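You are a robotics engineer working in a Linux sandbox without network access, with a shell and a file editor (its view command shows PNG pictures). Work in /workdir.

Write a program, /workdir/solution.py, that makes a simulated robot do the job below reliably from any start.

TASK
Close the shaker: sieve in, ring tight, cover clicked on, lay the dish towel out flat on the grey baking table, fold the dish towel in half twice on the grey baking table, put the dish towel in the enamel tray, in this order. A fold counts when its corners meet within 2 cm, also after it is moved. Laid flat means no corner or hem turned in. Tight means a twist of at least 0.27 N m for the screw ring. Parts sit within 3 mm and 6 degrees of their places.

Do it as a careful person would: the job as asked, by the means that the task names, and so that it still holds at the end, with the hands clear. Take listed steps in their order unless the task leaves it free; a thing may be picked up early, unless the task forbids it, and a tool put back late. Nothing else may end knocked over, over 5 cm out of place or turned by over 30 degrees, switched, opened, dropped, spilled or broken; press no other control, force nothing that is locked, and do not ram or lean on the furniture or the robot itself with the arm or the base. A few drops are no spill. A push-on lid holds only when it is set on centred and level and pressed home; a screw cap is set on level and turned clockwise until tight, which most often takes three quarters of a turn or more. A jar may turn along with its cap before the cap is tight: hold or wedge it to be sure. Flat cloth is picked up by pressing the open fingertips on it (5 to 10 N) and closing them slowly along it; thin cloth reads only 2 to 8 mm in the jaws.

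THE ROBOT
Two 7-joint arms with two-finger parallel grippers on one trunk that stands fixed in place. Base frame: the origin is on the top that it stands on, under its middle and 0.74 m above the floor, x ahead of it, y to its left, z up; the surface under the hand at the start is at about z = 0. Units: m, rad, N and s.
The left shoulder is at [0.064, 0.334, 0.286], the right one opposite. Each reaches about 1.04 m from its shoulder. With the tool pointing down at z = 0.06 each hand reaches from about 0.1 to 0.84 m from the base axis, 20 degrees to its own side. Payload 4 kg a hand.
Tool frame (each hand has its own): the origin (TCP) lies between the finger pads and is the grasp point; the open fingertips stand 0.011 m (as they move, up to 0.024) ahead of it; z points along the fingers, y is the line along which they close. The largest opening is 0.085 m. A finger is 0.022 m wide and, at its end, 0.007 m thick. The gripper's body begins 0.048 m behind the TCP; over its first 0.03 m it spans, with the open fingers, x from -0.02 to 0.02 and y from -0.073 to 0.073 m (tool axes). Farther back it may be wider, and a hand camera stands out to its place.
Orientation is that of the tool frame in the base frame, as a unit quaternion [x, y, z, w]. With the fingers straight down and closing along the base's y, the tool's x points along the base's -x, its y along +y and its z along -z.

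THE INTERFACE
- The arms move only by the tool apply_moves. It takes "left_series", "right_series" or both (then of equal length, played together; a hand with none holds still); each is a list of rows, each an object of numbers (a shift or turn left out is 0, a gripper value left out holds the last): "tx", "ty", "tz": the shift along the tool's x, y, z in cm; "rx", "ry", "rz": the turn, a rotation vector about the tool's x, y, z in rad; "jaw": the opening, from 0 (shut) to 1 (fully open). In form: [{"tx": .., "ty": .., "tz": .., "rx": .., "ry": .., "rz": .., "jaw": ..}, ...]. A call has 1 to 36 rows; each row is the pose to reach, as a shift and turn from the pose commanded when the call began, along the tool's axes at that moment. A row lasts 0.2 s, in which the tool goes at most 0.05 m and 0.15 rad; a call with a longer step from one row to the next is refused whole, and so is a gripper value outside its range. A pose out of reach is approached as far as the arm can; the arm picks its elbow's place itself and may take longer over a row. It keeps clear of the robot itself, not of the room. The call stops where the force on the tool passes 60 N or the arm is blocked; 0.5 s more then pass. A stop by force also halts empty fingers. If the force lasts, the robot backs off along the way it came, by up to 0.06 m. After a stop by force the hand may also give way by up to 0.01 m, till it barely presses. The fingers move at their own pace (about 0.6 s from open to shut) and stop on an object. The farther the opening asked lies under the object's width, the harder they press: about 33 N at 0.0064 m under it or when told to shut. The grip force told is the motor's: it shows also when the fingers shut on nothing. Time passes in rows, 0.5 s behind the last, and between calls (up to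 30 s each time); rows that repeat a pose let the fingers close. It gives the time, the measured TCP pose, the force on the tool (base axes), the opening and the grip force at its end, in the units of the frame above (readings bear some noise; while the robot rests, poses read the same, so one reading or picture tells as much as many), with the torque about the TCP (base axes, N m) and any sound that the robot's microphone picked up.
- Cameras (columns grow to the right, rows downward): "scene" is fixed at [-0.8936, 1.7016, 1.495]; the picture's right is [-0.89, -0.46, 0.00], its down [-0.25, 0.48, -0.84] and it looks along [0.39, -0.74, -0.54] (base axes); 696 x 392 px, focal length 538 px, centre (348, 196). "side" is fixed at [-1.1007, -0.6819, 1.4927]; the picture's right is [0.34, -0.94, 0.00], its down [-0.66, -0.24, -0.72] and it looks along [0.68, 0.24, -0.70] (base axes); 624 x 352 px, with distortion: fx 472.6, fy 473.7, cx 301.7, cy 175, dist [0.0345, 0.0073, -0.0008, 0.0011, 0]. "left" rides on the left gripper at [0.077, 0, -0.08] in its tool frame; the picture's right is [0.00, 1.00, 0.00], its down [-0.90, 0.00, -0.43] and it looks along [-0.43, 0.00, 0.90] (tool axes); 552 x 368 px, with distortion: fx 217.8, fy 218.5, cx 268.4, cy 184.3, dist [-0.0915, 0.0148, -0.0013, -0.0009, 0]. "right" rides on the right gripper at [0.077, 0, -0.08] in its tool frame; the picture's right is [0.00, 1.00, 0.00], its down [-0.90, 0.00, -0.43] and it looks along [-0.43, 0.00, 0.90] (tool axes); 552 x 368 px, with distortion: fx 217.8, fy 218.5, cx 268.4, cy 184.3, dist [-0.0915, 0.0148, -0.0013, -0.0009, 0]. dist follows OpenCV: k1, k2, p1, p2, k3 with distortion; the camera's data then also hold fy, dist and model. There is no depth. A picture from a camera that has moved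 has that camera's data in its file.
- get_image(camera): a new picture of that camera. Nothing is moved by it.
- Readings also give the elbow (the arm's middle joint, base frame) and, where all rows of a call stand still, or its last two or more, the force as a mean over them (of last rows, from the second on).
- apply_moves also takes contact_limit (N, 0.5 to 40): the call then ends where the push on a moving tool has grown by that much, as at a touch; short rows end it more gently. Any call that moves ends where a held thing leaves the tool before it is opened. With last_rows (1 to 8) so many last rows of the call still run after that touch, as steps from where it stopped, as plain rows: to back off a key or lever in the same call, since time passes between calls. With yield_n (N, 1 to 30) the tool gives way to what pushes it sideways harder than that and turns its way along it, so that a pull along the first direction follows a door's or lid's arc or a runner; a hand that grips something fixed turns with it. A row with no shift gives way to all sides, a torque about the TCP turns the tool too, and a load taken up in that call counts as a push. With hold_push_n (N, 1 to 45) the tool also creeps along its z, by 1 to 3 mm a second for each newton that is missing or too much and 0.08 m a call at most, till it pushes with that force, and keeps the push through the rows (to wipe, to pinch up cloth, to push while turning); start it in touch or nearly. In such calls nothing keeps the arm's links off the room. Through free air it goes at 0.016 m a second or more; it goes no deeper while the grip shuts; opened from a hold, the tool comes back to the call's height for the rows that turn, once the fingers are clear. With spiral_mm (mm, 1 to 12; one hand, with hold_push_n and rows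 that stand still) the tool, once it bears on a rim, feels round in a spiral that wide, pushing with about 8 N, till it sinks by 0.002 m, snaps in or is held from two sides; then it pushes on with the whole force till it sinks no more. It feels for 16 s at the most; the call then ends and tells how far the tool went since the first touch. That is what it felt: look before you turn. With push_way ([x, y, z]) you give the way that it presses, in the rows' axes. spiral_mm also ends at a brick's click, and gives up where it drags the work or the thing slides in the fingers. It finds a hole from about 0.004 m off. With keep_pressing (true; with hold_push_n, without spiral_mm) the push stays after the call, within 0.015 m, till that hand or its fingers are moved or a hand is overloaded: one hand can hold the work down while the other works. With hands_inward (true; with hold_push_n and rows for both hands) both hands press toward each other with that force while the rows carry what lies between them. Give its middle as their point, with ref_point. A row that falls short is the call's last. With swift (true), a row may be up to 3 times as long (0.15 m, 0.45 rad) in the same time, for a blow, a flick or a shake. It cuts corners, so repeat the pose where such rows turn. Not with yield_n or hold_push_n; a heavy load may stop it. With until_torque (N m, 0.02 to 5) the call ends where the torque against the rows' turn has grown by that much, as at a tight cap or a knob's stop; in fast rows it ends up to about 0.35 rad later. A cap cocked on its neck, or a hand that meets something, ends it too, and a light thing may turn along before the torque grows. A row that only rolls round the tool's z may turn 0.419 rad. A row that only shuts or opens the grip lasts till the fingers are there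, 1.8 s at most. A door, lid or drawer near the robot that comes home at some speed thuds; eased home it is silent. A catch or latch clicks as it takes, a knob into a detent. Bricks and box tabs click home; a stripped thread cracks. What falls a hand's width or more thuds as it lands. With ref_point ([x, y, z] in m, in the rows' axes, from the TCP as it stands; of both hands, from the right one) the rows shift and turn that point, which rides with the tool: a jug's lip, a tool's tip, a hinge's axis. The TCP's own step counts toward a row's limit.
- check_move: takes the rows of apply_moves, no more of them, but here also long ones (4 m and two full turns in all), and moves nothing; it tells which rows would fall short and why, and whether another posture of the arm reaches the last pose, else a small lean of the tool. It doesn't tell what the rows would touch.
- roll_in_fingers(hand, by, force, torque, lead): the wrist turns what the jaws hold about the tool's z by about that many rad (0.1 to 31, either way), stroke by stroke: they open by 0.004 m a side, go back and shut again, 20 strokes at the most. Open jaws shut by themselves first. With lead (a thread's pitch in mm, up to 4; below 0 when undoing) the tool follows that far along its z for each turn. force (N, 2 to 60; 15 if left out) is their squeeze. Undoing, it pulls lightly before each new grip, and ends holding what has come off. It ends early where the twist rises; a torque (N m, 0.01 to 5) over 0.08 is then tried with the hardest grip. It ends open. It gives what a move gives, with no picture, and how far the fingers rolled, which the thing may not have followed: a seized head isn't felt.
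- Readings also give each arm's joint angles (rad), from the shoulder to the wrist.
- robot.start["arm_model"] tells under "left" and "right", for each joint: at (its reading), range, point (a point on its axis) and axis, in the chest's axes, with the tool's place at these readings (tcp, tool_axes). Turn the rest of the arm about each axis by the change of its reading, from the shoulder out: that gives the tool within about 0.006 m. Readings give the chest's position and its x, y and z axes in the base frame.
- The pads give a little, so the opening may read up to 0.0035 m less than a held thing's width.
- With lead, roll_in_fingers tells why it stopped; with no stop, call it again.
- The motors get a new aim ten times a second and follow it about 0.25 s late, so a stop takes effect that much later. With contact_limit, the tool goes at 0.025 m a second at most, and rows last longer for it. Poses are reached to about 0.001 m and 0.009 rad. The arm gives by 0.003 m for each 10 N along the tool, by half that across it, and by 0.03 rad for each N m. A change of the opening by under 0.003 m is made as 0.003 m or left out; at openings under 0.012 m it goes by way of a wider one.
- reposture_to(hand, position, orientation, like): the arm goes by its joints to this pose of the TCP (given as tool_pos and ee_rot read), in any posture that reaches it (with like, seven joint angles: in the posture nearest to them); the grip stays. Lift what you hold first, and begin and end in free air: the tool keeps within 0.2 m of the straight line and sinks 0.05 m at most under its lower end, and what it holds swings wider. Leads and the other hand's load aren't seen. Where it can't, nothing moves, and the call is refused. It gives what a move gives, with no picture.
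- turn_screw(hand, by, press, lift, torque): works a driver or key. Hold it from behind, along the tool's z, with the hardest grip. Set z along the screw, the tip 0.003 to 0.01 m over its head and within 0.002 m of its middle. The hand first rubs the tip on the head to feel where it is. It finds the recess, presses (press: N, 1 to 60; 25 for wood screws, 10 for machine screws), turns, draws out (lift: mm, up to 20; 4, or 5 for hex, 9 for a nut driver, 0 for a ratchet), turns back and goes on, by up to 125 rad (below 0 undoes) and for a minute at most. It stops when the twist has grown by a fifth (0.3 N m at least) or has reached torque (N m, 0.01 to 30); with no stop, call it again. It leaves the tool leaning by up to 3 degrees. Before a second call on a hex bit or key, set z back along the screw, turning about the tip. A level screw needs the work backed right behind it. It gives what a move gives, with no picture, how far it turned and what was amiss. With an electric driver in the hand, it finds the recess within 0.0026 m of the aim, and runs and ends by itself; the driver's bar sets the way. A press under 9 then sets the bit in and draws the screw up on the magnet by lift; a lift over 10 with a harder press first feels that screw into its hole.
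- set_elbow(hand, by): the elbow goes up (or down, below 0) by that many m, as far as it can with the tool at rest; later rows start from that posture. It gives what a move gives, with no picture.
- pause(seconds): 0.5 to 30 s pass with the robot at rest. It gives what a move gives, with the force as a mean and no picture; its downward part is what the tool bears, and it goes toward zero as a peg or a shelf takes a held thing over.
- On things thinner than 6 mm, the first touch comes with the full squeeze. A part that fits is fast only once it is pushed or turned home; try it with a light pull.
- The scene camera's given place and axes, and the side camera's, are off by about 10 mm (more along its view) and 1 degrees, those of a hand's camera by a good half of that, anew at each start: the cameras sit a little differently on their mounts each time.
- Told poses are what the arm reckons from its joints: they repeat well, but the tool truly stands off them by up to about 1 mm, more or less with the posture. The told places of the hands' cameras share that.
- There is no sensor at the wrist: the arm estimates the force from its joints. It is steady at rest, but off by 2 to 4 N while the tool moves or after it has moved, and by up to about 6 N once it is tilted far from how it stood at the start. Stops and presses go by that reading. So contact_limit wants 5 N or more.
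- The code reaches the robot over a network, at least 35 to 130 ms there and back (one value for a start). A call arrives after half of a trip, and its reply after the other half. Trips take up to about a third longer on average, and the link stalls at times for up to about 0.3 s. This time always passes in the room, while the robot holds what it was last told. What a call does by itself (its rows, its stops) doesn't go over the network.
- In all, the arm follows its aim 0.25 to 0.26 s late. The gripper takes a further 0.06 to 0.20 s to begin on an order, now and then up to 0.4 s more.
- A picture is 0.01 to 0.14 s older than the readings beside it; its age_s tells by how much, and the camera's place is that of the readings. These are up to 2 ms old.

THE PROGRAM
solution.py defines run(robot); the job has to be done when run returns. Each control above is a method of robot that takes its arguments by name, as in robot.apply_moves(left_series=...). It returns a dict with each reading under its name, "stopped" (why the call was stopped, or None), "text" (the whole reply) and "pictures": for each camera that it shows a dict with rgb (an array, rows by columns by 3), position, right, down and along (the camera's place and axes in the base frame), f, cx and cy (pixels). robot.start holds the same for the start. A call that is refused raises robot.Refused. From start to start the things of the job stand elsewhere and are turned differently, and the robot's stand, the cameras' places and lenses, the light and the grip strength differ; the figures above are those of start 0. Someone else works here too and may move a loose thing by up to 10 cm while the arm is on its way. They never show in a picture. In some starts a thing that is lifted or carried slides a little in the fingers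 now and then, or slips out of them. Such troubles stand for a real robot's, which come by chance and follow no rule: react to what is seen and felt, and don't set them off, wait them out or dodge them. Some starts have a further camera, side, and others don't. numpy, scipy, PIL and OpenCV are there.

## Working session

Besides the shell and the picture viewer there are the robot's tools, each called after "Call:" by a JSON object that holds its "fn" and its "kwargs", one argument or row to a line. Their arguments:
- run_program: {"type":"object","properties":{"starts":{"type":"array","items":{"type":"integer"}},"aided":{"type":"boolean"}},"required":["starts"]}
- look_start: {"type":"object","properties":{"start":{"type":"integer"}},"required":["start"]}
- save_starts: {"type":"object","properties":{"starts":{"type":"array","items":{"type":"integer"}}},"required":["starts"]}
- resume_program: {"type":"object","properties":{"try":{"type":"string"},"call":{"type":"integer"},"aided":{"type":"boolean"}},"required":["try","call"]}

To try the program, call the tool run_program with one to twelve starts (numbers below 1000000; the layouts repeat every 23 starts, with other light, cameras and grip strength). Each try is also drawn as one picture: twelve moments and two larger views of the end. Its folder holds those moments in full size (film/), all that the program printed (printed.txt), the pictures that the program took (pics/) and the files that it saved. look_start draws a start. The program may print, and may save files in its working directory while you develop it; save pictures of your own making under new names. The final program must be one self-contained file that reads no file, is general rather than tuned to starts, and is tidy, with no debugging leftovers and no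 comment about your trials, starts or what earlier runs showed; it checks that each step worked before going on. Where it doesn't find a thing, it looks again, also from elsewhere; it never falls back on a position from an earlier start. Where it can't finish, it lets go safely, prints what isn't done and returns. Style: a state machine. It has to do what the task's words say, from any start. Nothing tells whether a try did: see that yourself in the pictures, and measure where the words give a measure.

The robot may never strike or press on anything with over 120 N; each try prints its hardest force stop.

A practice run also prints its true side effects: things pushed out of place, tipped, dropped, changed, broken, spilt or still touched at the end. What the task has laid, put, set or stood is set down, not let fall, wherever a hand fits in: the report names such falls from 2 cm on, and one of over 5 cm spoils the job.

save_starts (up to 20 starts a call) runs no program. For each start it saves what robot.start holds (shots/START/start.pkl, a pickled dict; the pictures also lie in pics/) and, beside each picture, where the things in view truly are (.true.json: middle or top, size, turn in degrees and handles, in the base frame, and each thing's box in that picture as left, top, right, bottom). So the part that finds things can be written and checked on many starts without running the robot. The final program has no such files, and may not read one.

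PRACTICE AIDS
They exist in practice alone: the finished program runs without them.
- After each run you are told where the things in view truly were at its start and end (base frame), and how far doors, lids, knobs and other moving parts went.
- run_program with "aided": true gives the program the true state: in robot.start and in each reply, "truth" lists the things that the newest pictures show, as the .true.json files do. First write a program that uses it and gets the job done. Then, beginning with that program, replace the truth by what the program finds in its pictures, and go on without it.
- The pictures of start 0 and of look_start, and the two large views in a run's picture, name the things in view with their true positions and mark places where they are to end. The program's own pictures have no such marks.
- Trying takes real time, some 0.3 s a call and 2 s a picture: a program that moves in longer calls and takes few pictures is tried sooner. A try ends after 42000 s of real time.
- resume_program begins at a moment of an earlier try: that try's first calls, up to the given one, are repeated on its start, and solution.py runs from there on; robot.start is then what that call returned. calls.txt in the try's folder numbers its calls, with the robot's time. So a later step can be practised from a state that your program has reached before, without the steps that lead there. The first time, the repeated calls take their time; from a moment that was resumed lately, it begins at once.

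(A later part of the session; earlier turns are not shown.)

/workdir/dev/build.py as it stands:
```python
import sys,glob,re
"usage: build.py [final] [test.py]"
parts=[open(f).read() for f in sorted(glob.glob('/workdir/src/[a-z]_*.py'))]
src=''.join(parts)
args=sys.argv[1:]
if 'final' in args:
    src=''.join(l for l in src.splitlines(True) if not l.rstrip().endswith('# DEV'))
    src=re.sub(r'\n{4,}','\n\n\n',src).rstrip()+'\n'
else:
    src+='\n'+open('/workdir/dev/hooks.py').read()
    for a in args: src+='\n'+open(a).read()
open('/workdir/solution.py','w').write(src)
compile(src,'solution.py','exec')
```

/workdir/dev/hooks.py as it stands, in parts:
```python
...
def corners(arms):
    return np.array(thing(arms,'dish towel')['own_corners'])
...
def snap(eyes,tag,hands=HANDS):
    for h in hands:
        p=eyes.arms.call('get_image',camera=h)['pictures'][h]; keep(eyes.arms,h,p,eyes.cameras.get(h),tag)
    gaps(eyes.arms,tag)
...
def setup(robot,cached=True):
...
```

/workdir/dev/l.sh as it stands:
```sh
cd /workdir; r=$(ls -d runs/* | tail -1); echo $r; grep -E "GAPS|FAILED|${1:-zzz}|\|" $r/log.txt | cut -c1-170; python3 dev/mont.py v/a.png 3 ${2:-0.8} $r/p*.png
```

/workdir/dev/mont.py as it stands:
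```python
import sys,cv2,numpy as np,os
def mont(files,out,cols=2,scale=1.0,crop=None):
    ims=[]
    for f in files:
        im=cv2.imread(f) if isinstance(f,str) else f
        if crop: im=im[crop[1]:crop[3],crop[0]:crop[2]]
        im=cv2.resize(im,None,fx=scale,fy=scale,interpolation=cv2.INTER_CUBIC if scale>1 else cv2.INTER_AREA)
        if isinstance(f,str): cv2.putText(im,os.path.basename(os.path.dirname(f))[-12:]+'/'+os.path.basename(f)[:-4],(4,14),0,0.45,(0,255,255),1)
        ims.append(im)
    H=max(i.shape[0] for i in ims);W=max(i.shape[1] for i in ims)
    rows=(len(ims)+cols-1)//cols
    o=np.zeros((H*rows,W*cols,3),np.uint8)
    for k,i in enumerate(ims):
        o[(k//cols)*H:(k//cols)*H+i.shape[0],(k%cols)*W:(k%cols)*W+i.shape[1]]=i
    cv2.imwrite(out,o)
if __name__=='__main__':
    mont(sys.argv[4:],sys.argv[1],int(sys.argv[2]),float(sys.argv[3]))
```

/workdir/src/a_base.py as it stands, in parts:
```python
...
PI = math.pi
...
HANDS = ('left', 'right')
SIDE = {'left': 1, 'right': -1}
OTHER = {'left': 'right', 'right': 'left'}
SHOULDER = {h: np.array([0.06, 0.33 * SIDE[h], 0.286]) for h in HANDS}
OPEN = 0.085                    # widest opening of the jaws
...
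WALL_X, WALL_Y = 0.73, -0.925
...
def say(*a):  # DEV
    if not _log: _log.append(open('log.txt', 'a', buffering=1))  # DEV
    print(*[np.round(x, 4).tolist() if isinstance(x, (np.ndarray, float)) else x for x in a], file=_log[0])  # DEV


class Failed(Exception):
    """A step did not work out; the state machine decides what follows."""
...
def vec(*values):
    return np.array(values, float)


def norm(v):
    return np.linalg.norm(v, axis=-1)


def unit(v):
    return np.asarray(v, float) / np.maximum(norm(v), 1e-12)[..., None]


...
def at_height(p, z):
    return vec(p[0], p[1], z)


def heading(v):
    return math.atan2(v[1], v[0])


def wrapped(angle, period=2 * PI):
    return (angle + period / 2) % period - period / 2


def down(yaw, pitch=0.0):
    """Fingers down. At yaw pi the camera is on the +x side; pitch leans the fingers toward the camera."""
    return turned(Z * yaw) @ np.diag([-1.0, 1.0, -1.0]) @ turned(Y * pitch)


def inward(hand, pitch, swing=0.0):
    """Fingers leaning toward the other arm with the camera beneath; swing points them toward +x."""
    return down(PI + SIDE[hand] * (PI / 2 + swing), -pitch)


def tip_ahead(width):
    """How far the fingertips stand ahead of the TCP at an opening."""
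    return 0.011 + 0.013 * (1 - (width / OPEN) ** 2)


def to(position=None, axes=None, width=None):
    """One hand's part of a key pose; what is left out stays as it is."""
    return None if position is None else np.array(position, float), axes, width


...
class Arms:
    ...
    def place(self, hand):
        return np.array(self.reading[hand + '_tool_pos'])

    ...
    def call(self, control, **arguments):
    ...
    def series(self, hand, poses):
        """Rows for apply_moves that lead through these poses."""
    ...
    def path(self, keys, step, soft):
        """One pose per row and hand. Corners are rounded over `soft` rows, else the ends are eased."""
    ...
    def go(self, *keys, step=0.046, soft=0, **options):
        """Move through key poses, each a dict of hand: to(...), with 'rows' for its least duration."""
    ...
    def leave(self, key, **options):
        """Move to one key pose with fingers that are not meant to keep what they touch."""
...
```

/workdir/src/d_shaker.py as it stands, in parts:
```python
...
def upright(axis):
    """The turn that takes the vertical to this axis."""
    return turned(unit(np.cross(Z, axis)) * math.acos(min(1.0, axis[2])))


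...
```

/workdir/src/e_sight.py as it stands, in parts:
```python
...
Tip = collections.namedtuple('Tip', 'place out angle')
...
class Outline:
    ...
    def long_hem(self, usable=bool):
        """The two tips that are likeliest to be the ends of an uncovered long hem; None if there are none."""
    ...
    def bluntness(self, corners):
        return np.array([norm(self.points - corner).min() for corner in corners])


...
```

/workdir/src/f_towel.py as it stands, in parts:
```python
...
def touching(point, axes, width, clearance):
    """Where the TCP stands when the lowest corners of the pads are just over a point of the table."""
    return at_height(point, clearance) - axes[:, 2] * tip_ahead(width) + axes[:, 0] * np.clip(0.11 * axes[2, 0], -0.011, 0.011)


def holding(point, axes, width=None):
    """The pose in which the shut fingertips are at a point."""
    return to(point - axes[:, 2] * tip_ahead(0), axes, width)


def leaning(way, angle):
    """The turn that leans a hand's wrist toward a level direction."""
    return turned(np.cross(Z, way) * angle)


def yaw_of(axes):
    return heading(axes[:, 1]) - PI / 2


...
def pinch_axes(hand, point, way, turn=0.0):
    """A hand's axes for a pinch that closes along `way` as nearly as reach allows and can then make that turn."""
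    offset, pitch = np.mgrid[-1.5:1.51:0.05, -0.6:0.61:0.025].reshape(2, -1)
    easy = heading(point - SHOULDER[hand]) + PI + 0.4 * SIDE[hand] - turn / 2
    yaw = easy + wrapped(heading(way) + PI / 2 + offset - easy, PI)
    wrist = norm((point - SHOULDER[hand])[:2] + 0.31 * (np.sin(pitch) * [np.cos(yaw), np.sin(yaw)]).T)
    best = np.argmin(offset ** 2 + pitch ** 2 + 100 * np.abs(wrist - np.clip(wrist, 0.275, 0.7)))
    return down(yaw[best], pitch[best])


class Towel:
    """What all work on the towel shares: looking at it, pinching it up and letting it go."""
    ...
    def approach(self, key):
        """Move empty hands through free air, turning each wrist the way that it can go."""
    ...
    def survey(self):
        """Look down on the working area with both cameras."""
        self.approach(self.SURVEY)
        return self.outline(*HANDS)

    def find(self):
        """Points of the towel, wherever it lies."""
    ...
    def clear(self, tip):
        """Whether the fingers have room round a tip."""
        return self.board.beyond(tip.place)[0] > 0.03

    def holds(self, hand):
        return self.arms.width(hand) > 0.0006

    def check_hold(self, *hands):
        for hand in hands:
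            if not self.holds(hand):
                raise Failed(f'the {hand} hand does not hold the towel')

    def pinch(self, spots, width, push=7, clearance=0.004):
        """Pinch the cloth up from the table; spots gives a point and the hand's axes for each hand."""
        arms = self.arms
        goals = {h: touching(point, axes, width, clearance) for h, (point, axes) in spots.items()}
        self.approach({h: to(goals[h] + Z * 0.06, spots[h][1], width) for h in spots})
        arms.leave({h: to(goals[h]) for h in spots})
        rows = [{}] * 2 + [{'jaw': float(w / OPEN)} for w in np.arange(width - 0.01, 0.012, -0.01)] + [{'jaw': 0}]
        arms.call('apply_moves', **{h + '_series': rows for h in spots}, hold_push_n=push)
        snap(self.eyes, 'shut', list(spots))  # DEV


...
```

```bash
cd /workdir; sh dev/l.sh "w0.00[1-9].*g" 0.6; python3 - <<'E'
import cv2,glob,sys
sys.path.insert(0,'dev'); from mont import mont
r=sorted(glob.glob('runs/*'))[-1]; ims=[]
for f in sorted(glob.glob(r+'/p0*.png')):
    im=cv2.imread(f); ims.append(im[90:290,170:370][::-1,::-1] if 'l' in f.split('/')[-1][4] else cv2.resize(im[:,92:460],(200,200)))
mont(ims,'v/a.png',5,1.35)
E
```

```text
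runs/052_start3
4 apply t=230.2(28) r [0.5176, -0.2276, 0.0251] F[-2.1, -0.9, 9.1] w0.0025 g44
GAPS shut (285 -250 17) (280 221 21) (599 247 1) (555 -210 1) 01:471 32:459 03:273 12:320 02:588 13:511 0.95
6 apply t=231.1(7) r [0.5146, -0.2283, 0.0601] F[-0.9, -1.2, -0.1] w0.0025 g45
GAPS z40 (290 -254 17) (280 217 21) (599 247 1) (542 -209 1) 01:471 32:459 03:256 12:321 02:588 13:500 0.93
8 apply t=232.1(8) r [0.5166, -0.2275, 0.1046] F[-0.2, -0.7, -0.8] w0.0025 g44
GAPS z80 (314 -272 17) (285 198 21) (603 233 1) (497 -220 32) 01:470 32:466 03:190 12:320 02:582 13:468 0.86
10 apply t=233.1(9) r [0.5155, -0.2285, 0.1543] F[-0.3, -1.9, -1.4] w0.0025 g44
GAPS z130 (351 -289 17) (293 178 21) (612 205 1) (490 -223 85) 01:470 32:452 03:168 12:320 02:558 13:451 0.81
12 apply t=234.2(9) r [0.5469, -0.2289, 0.113] F[0.1, -0.6, 1.1] w0.0025 g44
GAPS z90 (352 -289 17) (293 178 21) (612 206 1) (527 -223 39) 01:470 32:438 03:188 12:320 02:559 13:464 0.82
14 apply t=235.2(8) r [0.5349, -0.227, 0.0743] F[-0.5, -0.5, -0.5] w0.0025 g45
GAPS z50 (352 -289 17) (293 178 21) (612 206 1) (546 -204 1) 01:470 32:415 03:212 12:320 02:559 13:458 0.82
16 apply t=236.2(8) r [0.5163, -0.2281, 0.0488] F[0.8, 0.4, 0.1] w0.0025 g44
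GAPS z25 (349 -289 16) (293 178 21) (612 206 1) (545 -199 1) 01:470 32:410 03:216 12:320 02:560 13:453 0.82
18 apply t=237.1(6) r [0.496, -0.2286, 0.0346] F[0.1, -0.7, 1.5] w0.0025 g44
GAPS z10 (340 -290 10) (293 178 21) (612 206 1) (536 -208 1) 01:470 32:420 03:212 12:320 02:565 13:456 0.82
20 apply t=237.9(8) r [0.5158, -0.2284, 0.0316] F[-2.0, -0.5, 1.6] w0.0025 g45
GAPS end (350 -292 3) (293 178 21) (612 207 1) (553 -194 1) 01:473 32:405 03:225 12:320 02:563 13:454 0.83
```

View /workdir/v/a.png

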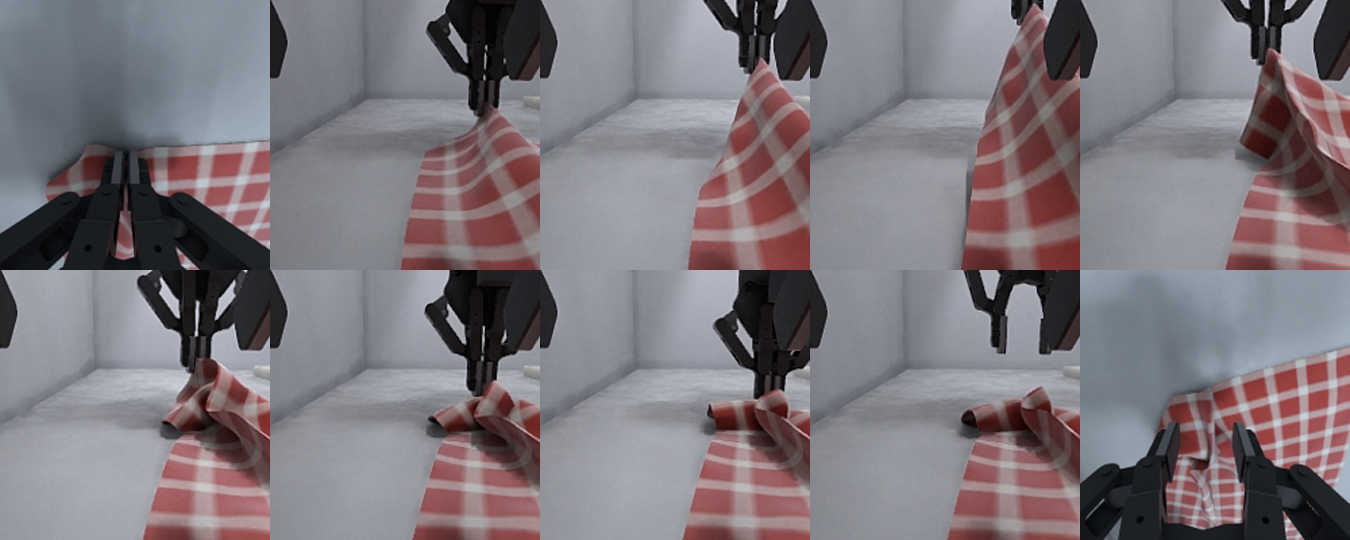

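```bash
cd /workdir; python3 - <<'E'
s=open('src/f_towel.py').read()
i=s.index("    def pinch(self, spots"); 
new='''    def pinch(self, spots, width, push=7, clearance=0.004, step=0.0):
        """Pinch the cloth up from the table; spots gives a point, the hand's axes and the way out for each hand.

        Where the outer finger stands beside the cloth, the hand tilts so that it is lower by `step`.
        """
        arms, widths = self.arms, [width] * 2 + list(np.arange(width - 0.01, 0.012, -0.01)) + [0]

        def tilted(hand, opening):
            _, axes, out = spots[hand]
            return leaning(out, math.asin(step / (max(opening, 0.016) + 0.004))) @ axes

        goals = {h: touching(spots[h][0], tilted(h, width), width, clearance) for h in spots}
        self.approach({h: to(goals[h] + Z * 0.06, tilted(h, width), width) for h in spots})
        arms.leave({h: to(goals[h]) for h in spots})
        rows = {h + '_series': arms.series(h, [(goals[h] + (tilted(h, width) - tilted(h, w))[:, 2] * 0.02, tilted(h, w), w)
                                               for w in widths]) for h in spots}
        arms.call('apply_moves', **rows, hold_push_n=push)
        snap(self.eyes, 'shut', list(spots))  # DEV

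    def release(self, *hands, width=0.04):
        """Open these hands where they are and lift them off the cloth."""
        self.arms.leave({**{h: to(width=width) for h in hands}, 'rows': 2})
        self.arms.leave({h: to(self.arms.place(h) + Z * 0.06) for h in hands})


class Spreading(Towel):
    """Untangles the towel and lays it out flat, with its long sides across in front of the robot."""

    NEAR, FAR = 0.3, 0.67       # between which the towel is laid
    TOWARD, AWAY = -1, 1

    def pinch_tips(self, tips, turns, inset=0.009, width=0.038):
        """Pinch up tips of the towel, such that the hands can make these turns afterwards."""
        points = {h: tip.place - tip.out * inset for h, tip in tips.items()}
        self.pinch({h: (points[h], pinch_axes(h, points[h], tip.out, turns[h]), tip.out) for h, tip in tips.items()},
                   width, step=0.002)

    def take(self, hand, tip):
        """Grip the towel at a tip, or farther in if the hand stays empty."""
        for inset, width in ((0.009, 0.038), (0.022, 0.07)):
            self.pinch_tips({hand: tip}, {hand: 0}, inset, width)
            if self.holds(hand):
                return
            self.release(hand)
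        raise Failed('the towel could not be pinched up')

    def take_first(self):
        """Grip the towel by the tip that sticks out farthest; tells with which hand."""
        points = self.find()
        centre = np.median(points, axis=0)
        hand = 'left' if centre[1] > 0.05 else 'right'
        end = points[np.argmax(norm(points - centre) - 2 * np.maximum(0.2 - points[:, 0], 0))]
        axes = pinch_axes(hand, end, np.cross(Z, end - SHOULDER[hand]))
        self.approach({hand: to(touching(end, axes, 0, 0.13), axes, OPEN), OTHER[hand]: self.ASIDE[OTHER[hand]]})
        outline = self.outline(hand, centre=end, reach=(0.2, 0.2))
        tips = [tip for tip in outline.tips() if norm(tip.place - end) < 0.07 and self.clear(tip)]
        if not tips:
            raise Failed('the towel shows no tip')
        tip = max(tips, key=lambda tip: norm(tip.place - centre) - 0.1 * tip.angle)
        say('first', hand, end, tip.place, tip.out, tip.angle)  # DEV
        self.take(hand, tip)
        return hand

    def drag(self, hand):
        """Let the towel hang from one hand and draw it out across the table; gives its outline."""
        arms, other = self.arms, OTHER[hand]

        def pose(y, z, pitch):
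            return {hand: to((0.47, SIDE[hand] * y, z), inward(hand, pitch), 0)}

        self.approach({other: self.ASIDE[other]})
        arms.go({hand: to(at_height(arms.place(hand), 0.15))}, pose(0.05, 0.48, 1.1), pose(-0.2, 0.61, 1.42),
                pose(-0.28, 0.61, 1.42), soft=3)
        snap(self.eyes, 'hang', [other])  # DEV
        arms.go(pose(-0.17, 0.55, 1.35), pose(0.1, 0.29, 1.0), {**pose(0.34, 0.06, 0.6), other: self.SURVEY[other]},
                pose(0.4, 0.04, 0.6), soft=3)
        self.check_hold(hand)
        return self.outline(other)

    def untangle(self):
        """Hand over hand until two opposite corners are held, then lay the towel out by them."""
        arms, hand = self.arms, self.take_first()
        for least in (0.55, 0.44, 0.44, 0):
            tips, other = self.drag(hand).tips(), OTHER[hand]
            if not tips:
                raise Failed("the towel's tail is not in view")
            tail = max(tips, key=lambda tip: norm(tip.place - arms.place(hand)))
            length = norm((tail.place - arms.place(hand))[:2])
            say('tail', tail.place, tail.angle, 'length', length)  # DEV
            self.take(other, tail)
            if length > least:
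                return self.lay_out({h: inward(h, 0) for h in HANDS}, self.AWAY, 0.28, 0.28)
            self.release(hand)
            hand = other

    def spread(self, ends, centre, way=TOWARD):
        """Lift the towel by the ends of a long hem and lay it out anew."""
        tips = dict(zip(HANDS, sorted(ends, key=lambda end: -end.place[1])))
        side = np.sign(np.cross(tips['left'].place - tips['right'].place, centre - tips['right'].place)[2])
        turns = {h: wrapped(heading(vec(1, way * SIDE[h]) * side) - heading(tips[h].out)) for h in HANDS}
        say('spread', side, way, turns)  # DEV
        self.pinch_tips(tips, turns)
        self.check_hold(*HANDS)
        yaws = {h: yaw_of(self.arms.axes(h)) + turns[h] for h in HANDS}
        self.lay_out({h: down(yaws[h] + wrapped(-way * SIDE[h] * PI / 4 - yaws[h], PI)) for h in HANDS}, way, 0.26, 0.33)

    def lay_out(self, upright, way, widest, depth):
        """Let the towel hang between the hands, `depth` long, and lay it down toward the robot or away from it."""
        arms, start = self.arms, self.NEAR + 0.33 - depth if way == self.AWAY else self.FAR
        half = min(widest, norm((arms.place('left') - arms.place('right'))[:2]) / 2 - 0.01)

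        def both(run, z, aside=0.0, width=0):
            x = start + way * run
            lean = leaning(-X, np.interp(x, (0.3, 0.65), (-0.15, 0.4)))
            return {h: holding(vec(x, SIDE[h] * (half + aside), z), lean @ leaning(Y * SIDE[h], 0.5) @ upright[h], width)
                    for h in HANDS}

        arms.go({h: to(at_height(arms.place(h), 0.1)) for h in HANDS}, both(0.13, 0.28), both(0.05, 0.37), both(0, 0.37), soft=3)
        self.check_hold(*HANDS)
        arms.go(both(0, 0.37, widest - half), step=0.003, contact_limit=6)
        half = np.subtract(*[arms.place(h) + arms.axes(h)[:, 2] * tip_ahead(0) for h in HANDS])[1] / 2 - 0.003
        snap(self.eyes, 'taut', ['left'])  # DEV
        arms.go(both(0, depth + 0.025), both(0.09, depth - 0.05), both(0.18, depth - 0.14),
                both(depth + 0.015, 0.025, -0.002), both(depth + 0.035, 0.012, -0.003), soft=3)
        self.check_hold(*HANDS)
        snap(self.eyes, 'laid')  # DEV
        arms.go({**both(depth + 0.035, 0.016, -0.003, 0.03), 'rows': 2})
        arms.leave(both(depth + 0.035, 0.07, 0.02, None))
'''
open('src/f_towel.py','w').write(s[:i]+new)
E
cat > dev/t.py <<'E'
def run(robot):
    arms,eyes,towel=setup(robot)
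    try:
        o=towel.outline(*HANDS); c=o.corners(); say('CORNERS',c,o.bluntness(c))
        ends=[Tip(c[0]+unit(o.centre-c[0])*0.004,unit(vec(-1,-1,0)),1.57),Tip(c[1]+unit(o.centre-c[1])*0.01,unit(vec(-1,1,0)),1.57)]
        ends=[Tip(p+unit(o.centre-p)*b*0.6,unit(np.sign(p-o.centre)),1.57) for p,b in zip(c,o.bluntness(c)) if p[0]<o.centre[0]]
        towel.spread(ends,o.centre,towel.AWAY)
        o=towel.survey(); c=o.corners(); say('CORNERS',c,o.bluntness(c))
    except Failed as e: say('FAILED',e)
E
python3 dev/build.py dev/t.py
```

```text
(no output)
```

Call:
{"fn": "resume_program", "kwargs": {
  "try": "049_start3",
  "call": 101,
  "aided": true
}}

```text
start 3: the program ran to its end; ended at 245 s after 18 calls; force stops 0; side effects: none; picture: runs/053_start3/film.png
truly, at the start (base frame, m): sieve top middle [0.226, 0.212, 0.022], turned 130.0 degrees; screw ring middle [0.041, 0.22, 0.02], turned -144.0 degrees; dust cover middle [0.112, 0.088, 0.019], turned 70.0 degrees; dish towel middle [0.156, -0.186, 0.025], its own corners [[0.227, -0.292, 0.001], [0.125, -0.169, 0.001], [0.03, -0.14, 0.003], [0.232, -0.243, 0.026]], 15% lying open; grey baking table top [0.33, -0.23, 0.0], turned 90.0 degrees; towel tray top [0.129, -0.594, 0.004], turned -90.0 degrees; enamel tray middle [0.129, -0.594, 0.014], turned -90.0 degrees
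truly, at the end (base frame, m): sieve top middle [0.232, 0.206, 0.022], turned 129.0 degrees; screw ring middle [0.047, 0.217, 0.02], turned -145.0 degrees; dust cover middle [0.116, 0.084, 0.019], turned 69.0 degrees; dish towel middle [0.497, -0.002, 0.002], its own corners [[0.663, -0.245, 0.015], [0.671, 0.242, 0.004], [0.328, 0.244, 0.006], [0.378, -0.23, 0.001]], 98% lying open; grey baking table top [0.33, -0.23, 0.0], turned 90.0 degrees; towel tray top [0.129, -0.594, 0.004], turned -90.0 degrees; shaker can middle [0.2, 0.119, 0.055], turned -91.0 degrees; small drying board middle [0.14, 0.155, 0.006], turned -91.0 degrees
```

```bash
cd /workdir; sh dev/l.sh "apply|CORN|spread" 0.6
```

```text
runs/053_start3
GAPS survey (267 -236 19) (281 228 21) (600 246 1) (564 -208 1) 01:464 32:455 03:298 12:320 02:586 13:520 0.98
CORNERS [[0.5936, -0.2346, 0.0], [0.5995, 0.2458, 0.0], [0.266, 0.249, 0.0], [0.2513, -0.2327, 0.0]] [0.0214, 0.0023, 0.0205, 0.0073]
spread -1.0 1 {'left': 1.5707963267948966, 'right': -1.5707963267948966}
3 apply t=225.2(9) l [0.276, 0.228, 0.0864] F[-1.2, -0.8, -2.8] w0.0382 g0 r [0.2563, -0.2202, 0.0881] F[0.4, 0.2, 1.6] w0.0382 g0
4 apply t=226.2(6) l [0.2703, 0.2319, 0.0333] F[-4.0, 3.8, 20.1] w0.0396 g6 r [0.2561, -0.2208, 0.0269] F[-0.6, -0.3, 0.9] w0.0382 g0
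5 apply t=228.3(20) l [0.2782, 0.2282, 0.0277] F[0.5, -2.5, 9.9] w0.0014 g15 r [0.2554, -0.2215, 0.027] F[0.4, -0.9, 8.6] w0.0014 g16
GAPS shut (261 -223 13) (282 230 16) (597 238 1) (556 -214 1) 01:453 32:453 03:295 12:315 02:570 13:521 0.95
8 apply t=234.2(40) l [0.3044, 0.2276, 0.3871] F[-1.0, -0.9, -2.7] w0.0014 g15 r [0.3035, -0.2255, 0.3892] F[0.1, -1.8, 0.5] w0.0014 g16
9 apply t=236.6(17) l [0.304, 0.2441, 0.3885] F[-2.4, -0.6, -4.3] w0.0014 g15 r [0.3037, -0.2444, 0.3895] F[0.1, -0.8, 0.7] w0.0014 g15
    | stopped in row 9 (right hand): the force on the tool changed by as much as was asked; the commanded pose now lies on the row's line, as far along as the tool got
GAPS taut (295 -246 379) (296 244 378) (284 246 38) (279 -231 48) 01:490 32:477 03:331 12:340 02:598 13:578 0.09
11 apply t=240.5(23) l [0.6581, 0.239, 0.0336] F[-1.5, -0.3, -3.4] w0.0014 g15 r [0.6564, -0.2362, 0.0314] F[-0.7, 0.4, 4.4] w0.0014 g15
GAPS laid (655 -238 17) (657 238 21) (328 244 6) (378 -230 1) 01:476 32:476 03:277 12:329 02:582 13:545 0.98
14 apply t=241.8(6) l [0.6566, 0.2382, 0.0355] F[0.4, -0.6, -4.9] w0.0295 g0 r [0.656, -0.2389, 0.0346] F[0.0, -0.3, 0.3] w0.0295 g0
15 apply t=242.7(2) l [0.6561, 0.2613, 0.0899] F[-0.4, -2.2, -5.0] w0.0295 g0 r [0.6568, -0.2602, 0.0905] F[-0.5, -1.5, 0.0] w0.0295 g0
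16 apply t=245.1(3) l [0.4903, 0.18, 0.2788] F[0.6, -1.0, -0.9] w0.0853 g0 r [0.4906, -0.1822, 0.2799] F[0.4, -2.0, -1.7] w0.0850 g0
GAPS survey (663 -245 15) (671 242 4) (328 244 6) (378 -230 1) 01:487 32:476 03:285 12:343 02:592 13:555 0.98
FAILED the towel's edge is not in view
```

View /workdir/v/a.png

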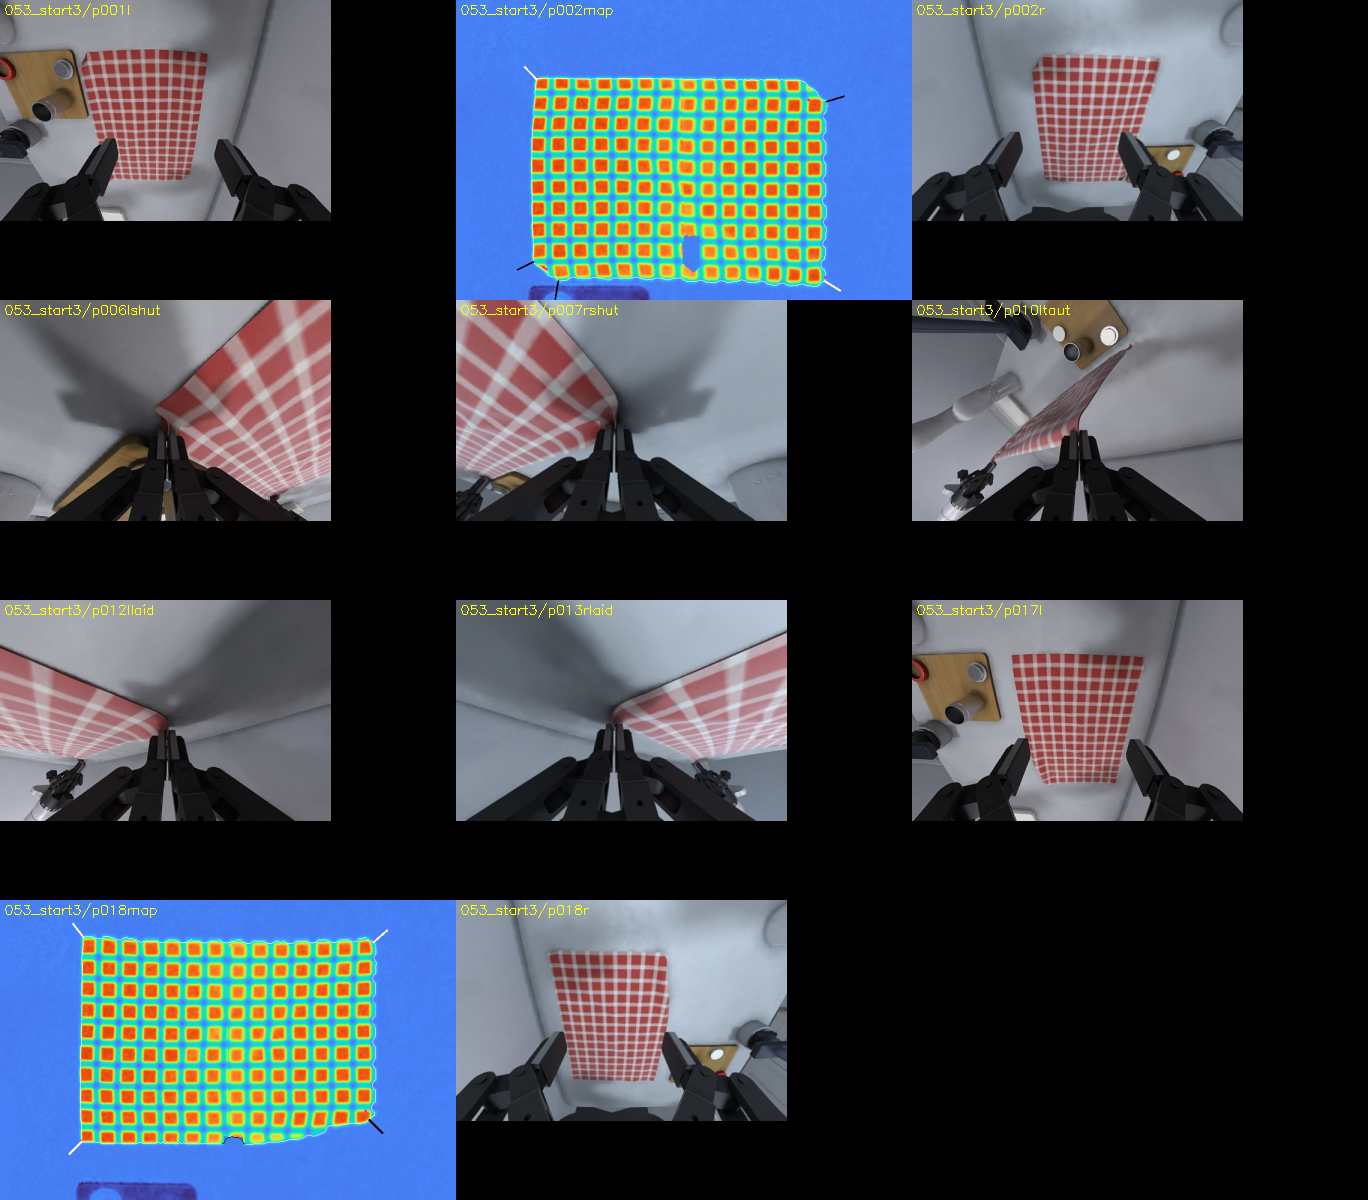

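```bash
cd /workdir; python3 - <<'E'
s=open('src/f_towel.py').read()
old=s[s.index("        arms.go(both(0, depth + 0.025)"):s.index("        self.check_hold(*HANDS)\n        snap(self.eyes, 'laid')")]
new='''        trail = ((0, 0.012), (0.025, 0.002), (0.095, -0.018), (0.135, -0.042), (0.19, -0.085), (0.255, -0.14))
        arms.go(*[both(run, depth + z) for run, z in trail[:4]], soft=3); snap(self.eyes, 'foot')  # DEV
        arms.go(*[both(run, depth + z) for run, z in trail[4:]], both(depth + 0.025, 0.07), both(depth + 0.06, 0.014, -0.003), soft=3)
'''
s=s.replace(old,new).replace("depth + 0.035","depth + 0.06").replace("NEAR, FAR = 0.3, 0.67 ","NEAR, FAR = 0.28, 0.7 ")
s=s.replace("both(0.13, 0.28), both(0.05, 0.37), both(0, 0.37), soft=3)","both(0.2, 0.28), both(0.08, 0.37), both(0, 0.37), soft=3)")
open('src/f_towel.py','w').write(s)
E
cat > dev/t.py <<'E'
def run(robot):
    arms,eyes,towel=setup(robot)
    try:
        o=towel.outline(*HANDS); ends=o.long_hem(towel.clear)
        ends=[t for t in o.tips() if t.place[0]>0.6]
        towel.spread(ends,o.centre,towel.AWAY)
        o=towel.survey(); c=o.corners(); say('CORNERS',c,o.bluntness(c))
    except Failed as e: say('FAILED',e)
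E
python3 dev/build.py dev/t.py
```

```text
(no output)
```

Call:
{"fn": "resume_program", "kwargs": {
  "try": "053_start3",
  "call": 119,
  "aided": true
}}

```text
start 3: the program ran to its end; ended at 246 s after 2 calls; force stops 0; side effects: none; picture: runs/054_start3/film.png
truly, at the start (base frame, m): sieve top middle [0.226, 0.212, 0.022], turned 130.0 degrees; screw ring middle [0.041, 0.22, 0.02], turned -144.0 degrees; dust cover middle [0.112, 0.088, 0.019], turned 70.0 degrees; dish towel middle [0.156, -0.186, 0.025], its own corners [[0.227, -0.292, 0.001], [0.125, -0.169, 0.001], [0.03, -0.14, 0.003], [0.232, -0.243, 0.026]], 15% lying open; grey baking table top [0.33, -0.23, 0.0], turned 90.0 degrees; towel tray top [0.129, -0.594, 0.004], turned -90.0 degrees; enamel tray middle [0.129, -0.594, 0.014], turned -90.0 degrees
truly, at the end (base frame, m): sieve top middle [0.232, 0.206, 0.022], turned 129.0 degrees; screw ring middle [0.047, 0.217, 0.02], turned -145.0 degrees; dust cover middle [0.116, 0.084, 0.019], turned 69.0 degrees; dish towel middle [0.497, -0.002, 0.002], its own corners [[0.663, -0.245, 0.015], [0.671, 0.242, 0.004], [0.328, 0.244, 0.006], [0.378, -0.23, 0.001]], 98% lying open; grey baking table top [0.33, -0.23, 0.0], turned 90.0 degrees; towel tray top [0.129, -0.594, 0.004], turned -90.0 degrees; shaker can middle [0.2, 0.119, 0.055], turned -91.0 degrees; small drying board middle [0.14, 0.155, 0.006], turned -91.0 degrees
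```

```bash
cd /workdir; tail -2 runs/053_start3/calls.txt | cut -c1-100; sh dev/l.sh "apply|CORN|spread" 0.6; r=$(ls -d runs/* | tail -1); python3 dev/mont.py v/a.png 3 0.8 $r/p*taut.png $r/p*foot.png $(ls $r/p*l.png $r/p*r.png | sort | tail -2) $(ls $r/p*map.png | tail -1)
```

```text
118 245.2 s get_image
119 245.3 s get_image
runs/054_start3
GAPS survey (663 -245 15) (671 242 4) (328 244 6) (378 -230 1) 01:487 32:476 03:285 12:343 02:592 13:555 0.98
spread 1.0 1 {'left': 0.036745919243230674, 'right': 0.06715500078182401}
FAILED the left hand would come too near the furniture
[ WARN:0@0.011] global loadsave.cpp:275 findDecoder imread_('runs/054_start3/p*taut.png'): can't open/read file: check file path/integrity
Traceback (most recent call last):
  File "/workdir/dev/mont.py", line 17, in <module>
    mont(sys.argv[4:],sys.argv[1],int(sys.argv[2]),float(sys.argv[3]))
    ~~~~^^^^^^^^^^^^^^^^^^^^^^^^^^^^^^^^^^^^^^^^^^^^^^^^^^^^^^^^^^^^^^
  File "/workdir/dev/mont.py", line 7, in mont
    im=cv2.resize(im,None,fx=scale,fy=scale,interpolation=cv2.INTER_CUBIC if scale>1 else cv2.INTER_AREA)
cv2.error: OpenCV(4.12.0) /io/opencv/modules/imgproc/src/resize.cpp:4208: error: (-215:Assertion failed) !ssize.empty() in function 'resize'
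```

View /workdir/v/a.png

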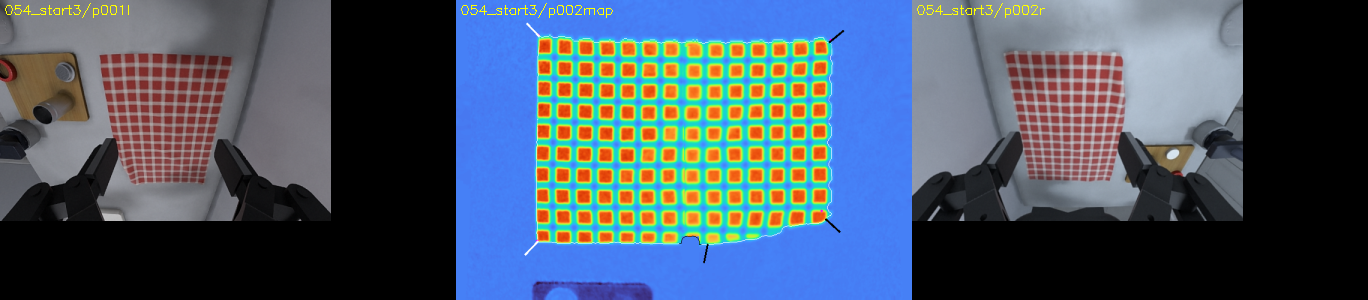

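```bash
cd /workdir; python3 - <<'E'
s=open('src/f_towel.py').read()
old=s[s.index("    wrist = norm((point - SHOULDER[hand])[:2]"):s.index("    return down(yaw[best], pitch[best])")]
new='''    wrist = norm((point - SHOULDER[hand])[:2] + 0.31 * (np.sin(pitch) * [np.cos(yaw), np.sin(yaw)]).T)
    body = point[0] + np.max([(up * np.sin(pitch) - out * np.cos(pitch)) * np.cos(yaw) + radius
                              for up, out, radius in ((0.11, 0.077, 0.025), (0.195, 0.06, 0.04), (0.335, 0, 0.055))], axis=0)
    trouble = np.abs(wrist - np.clip(wrist, 0.275, 0.7)) + np.maximum(body + 0.02 - WALL_X, 0)
    best = np.argmin(offset ** 2 + pitch ** 2 + 100 * trouble)
'''
s=s.replace(old,new)
open('src/f_towel.py','w').write(s)
E
python3 dev/build.py dev/t.py
```

```text
(no output)
```

Call:
{"fn": "resume_program", "kwargs": {
  "try": "053_start3",
  "call": 119,
  "aided": true
}}

```text
start 3: the program ran to its end; ended at 246 s after 2 calls; force stops 0; side effects: none; picture: runs/055_start3/film.png
truly, at the start (base frame, m): sieve top middle [0.226, 0.212, 0.022], turned 130.0 degrees; screw ring middle [0.041, 0.22, 0.02], turned -144.0 degrees; dust cover middle [0.112, 0.088, 0.019], turned 70.0 degrees; dish towel middle [0.156, -0.186, 0.025], its own corners [[0.227, -0.292, 0.001], [0.125, -0.169, 0.001], [0.03, -0.14, 0.003], [0.232, -0.243, 0.026]], 15% lying open; grey baking table top [0.33, -0.23, 0.0], turned 90.0 degrees; towel tray top [0.129, -0.594, 0.004], turned -90.0 degrees; enamel tray middle [0.129, -0.594, 0.014], turned -90.0 degrees
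truly, at the end (base frame, m): sieve top middle [0.232, 0.206, 0.022], turned 129.0 degrees; screw ring middle [0.047, 0.217, 0.02], turned -145.0 degrees; dust cover middle [0.116, 0.084, 0.019], turned 69.0 degrees; dish towel middle [0.497, -0.002, 0.002], its own corners [[0.663, -0.245, 0.015], [0.671, 0.242, 0.004], [0.328, 0.244, 0.006], [0.378, -0.23, 0.001]], 98% lying open; grey baking table top [0.33, -0.23, 0.0], turned 90.0 degrees; towel tray top [0.129, -0.594, 0.004], turned -90.0 degrees; shaker can middle [0.2, 0.119, 0.055], turned -91.0 degrees; small drying board middle [0.14, 0.155, 0.006], turned -91.0 degrees
```

```bash
cd /workdir; sh dev/l.sh "apply|CORN|spread" 0.6; r=$(ls -d runs/* | tail -1); python3 dev/mont.py v/a.png 3 0.8 $r/p*taut.png $r/p*foot.png $(ls $r/p*l.png $r/p*r.png | sort | tail -2) $(ls $r/p*map.png | tail -1)
```

```text
runs/055_start3
GAPS survey (663 -245 15) (671 242 4) (328 244 6) (378 -230 1) 01:487 32:476 03:285 12:343 02:592 13:555 0.98
spread 1.0 1 {'left': 0.07780983504901062, 'right': 0.042721131770488086}
FAILED the right hand would come too near the furniture
[ WARN:0@0.013] global loadsave.cpp:275 findDecoder imread_('runs/055_start3/p*taut.png'): can't open/read file: check file path/integrity
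Traceback (most recent call last):
  File "/workdir/dev/mont.py", line 17, in <module>
    mont(sys.argv[4:],sys.argv[1],int(sys.argv[2]),float(sys.argv[3]))
    ~~~~^^^^^^^^^^^^^^^^^^^^^^^^^^^^^^^^^^^^^^^^^^^^^^^^^^^^^^^^^^^^^^
  File "/workdir/dev/mont.py", line 7, in mont
    im=cv2.resize(im,None,fx=scale,fy=scale,interpolation=cv2.INTER_CUBIC if scale>1 else cv2.INTER_AREA)
cv2.error: OpenCV(4.12.0) /io/opencv/modules/imgproc/src/resize.cpp:4208: error: (-215:Assertion failed) !ssize.empty() in function 'resize'
```

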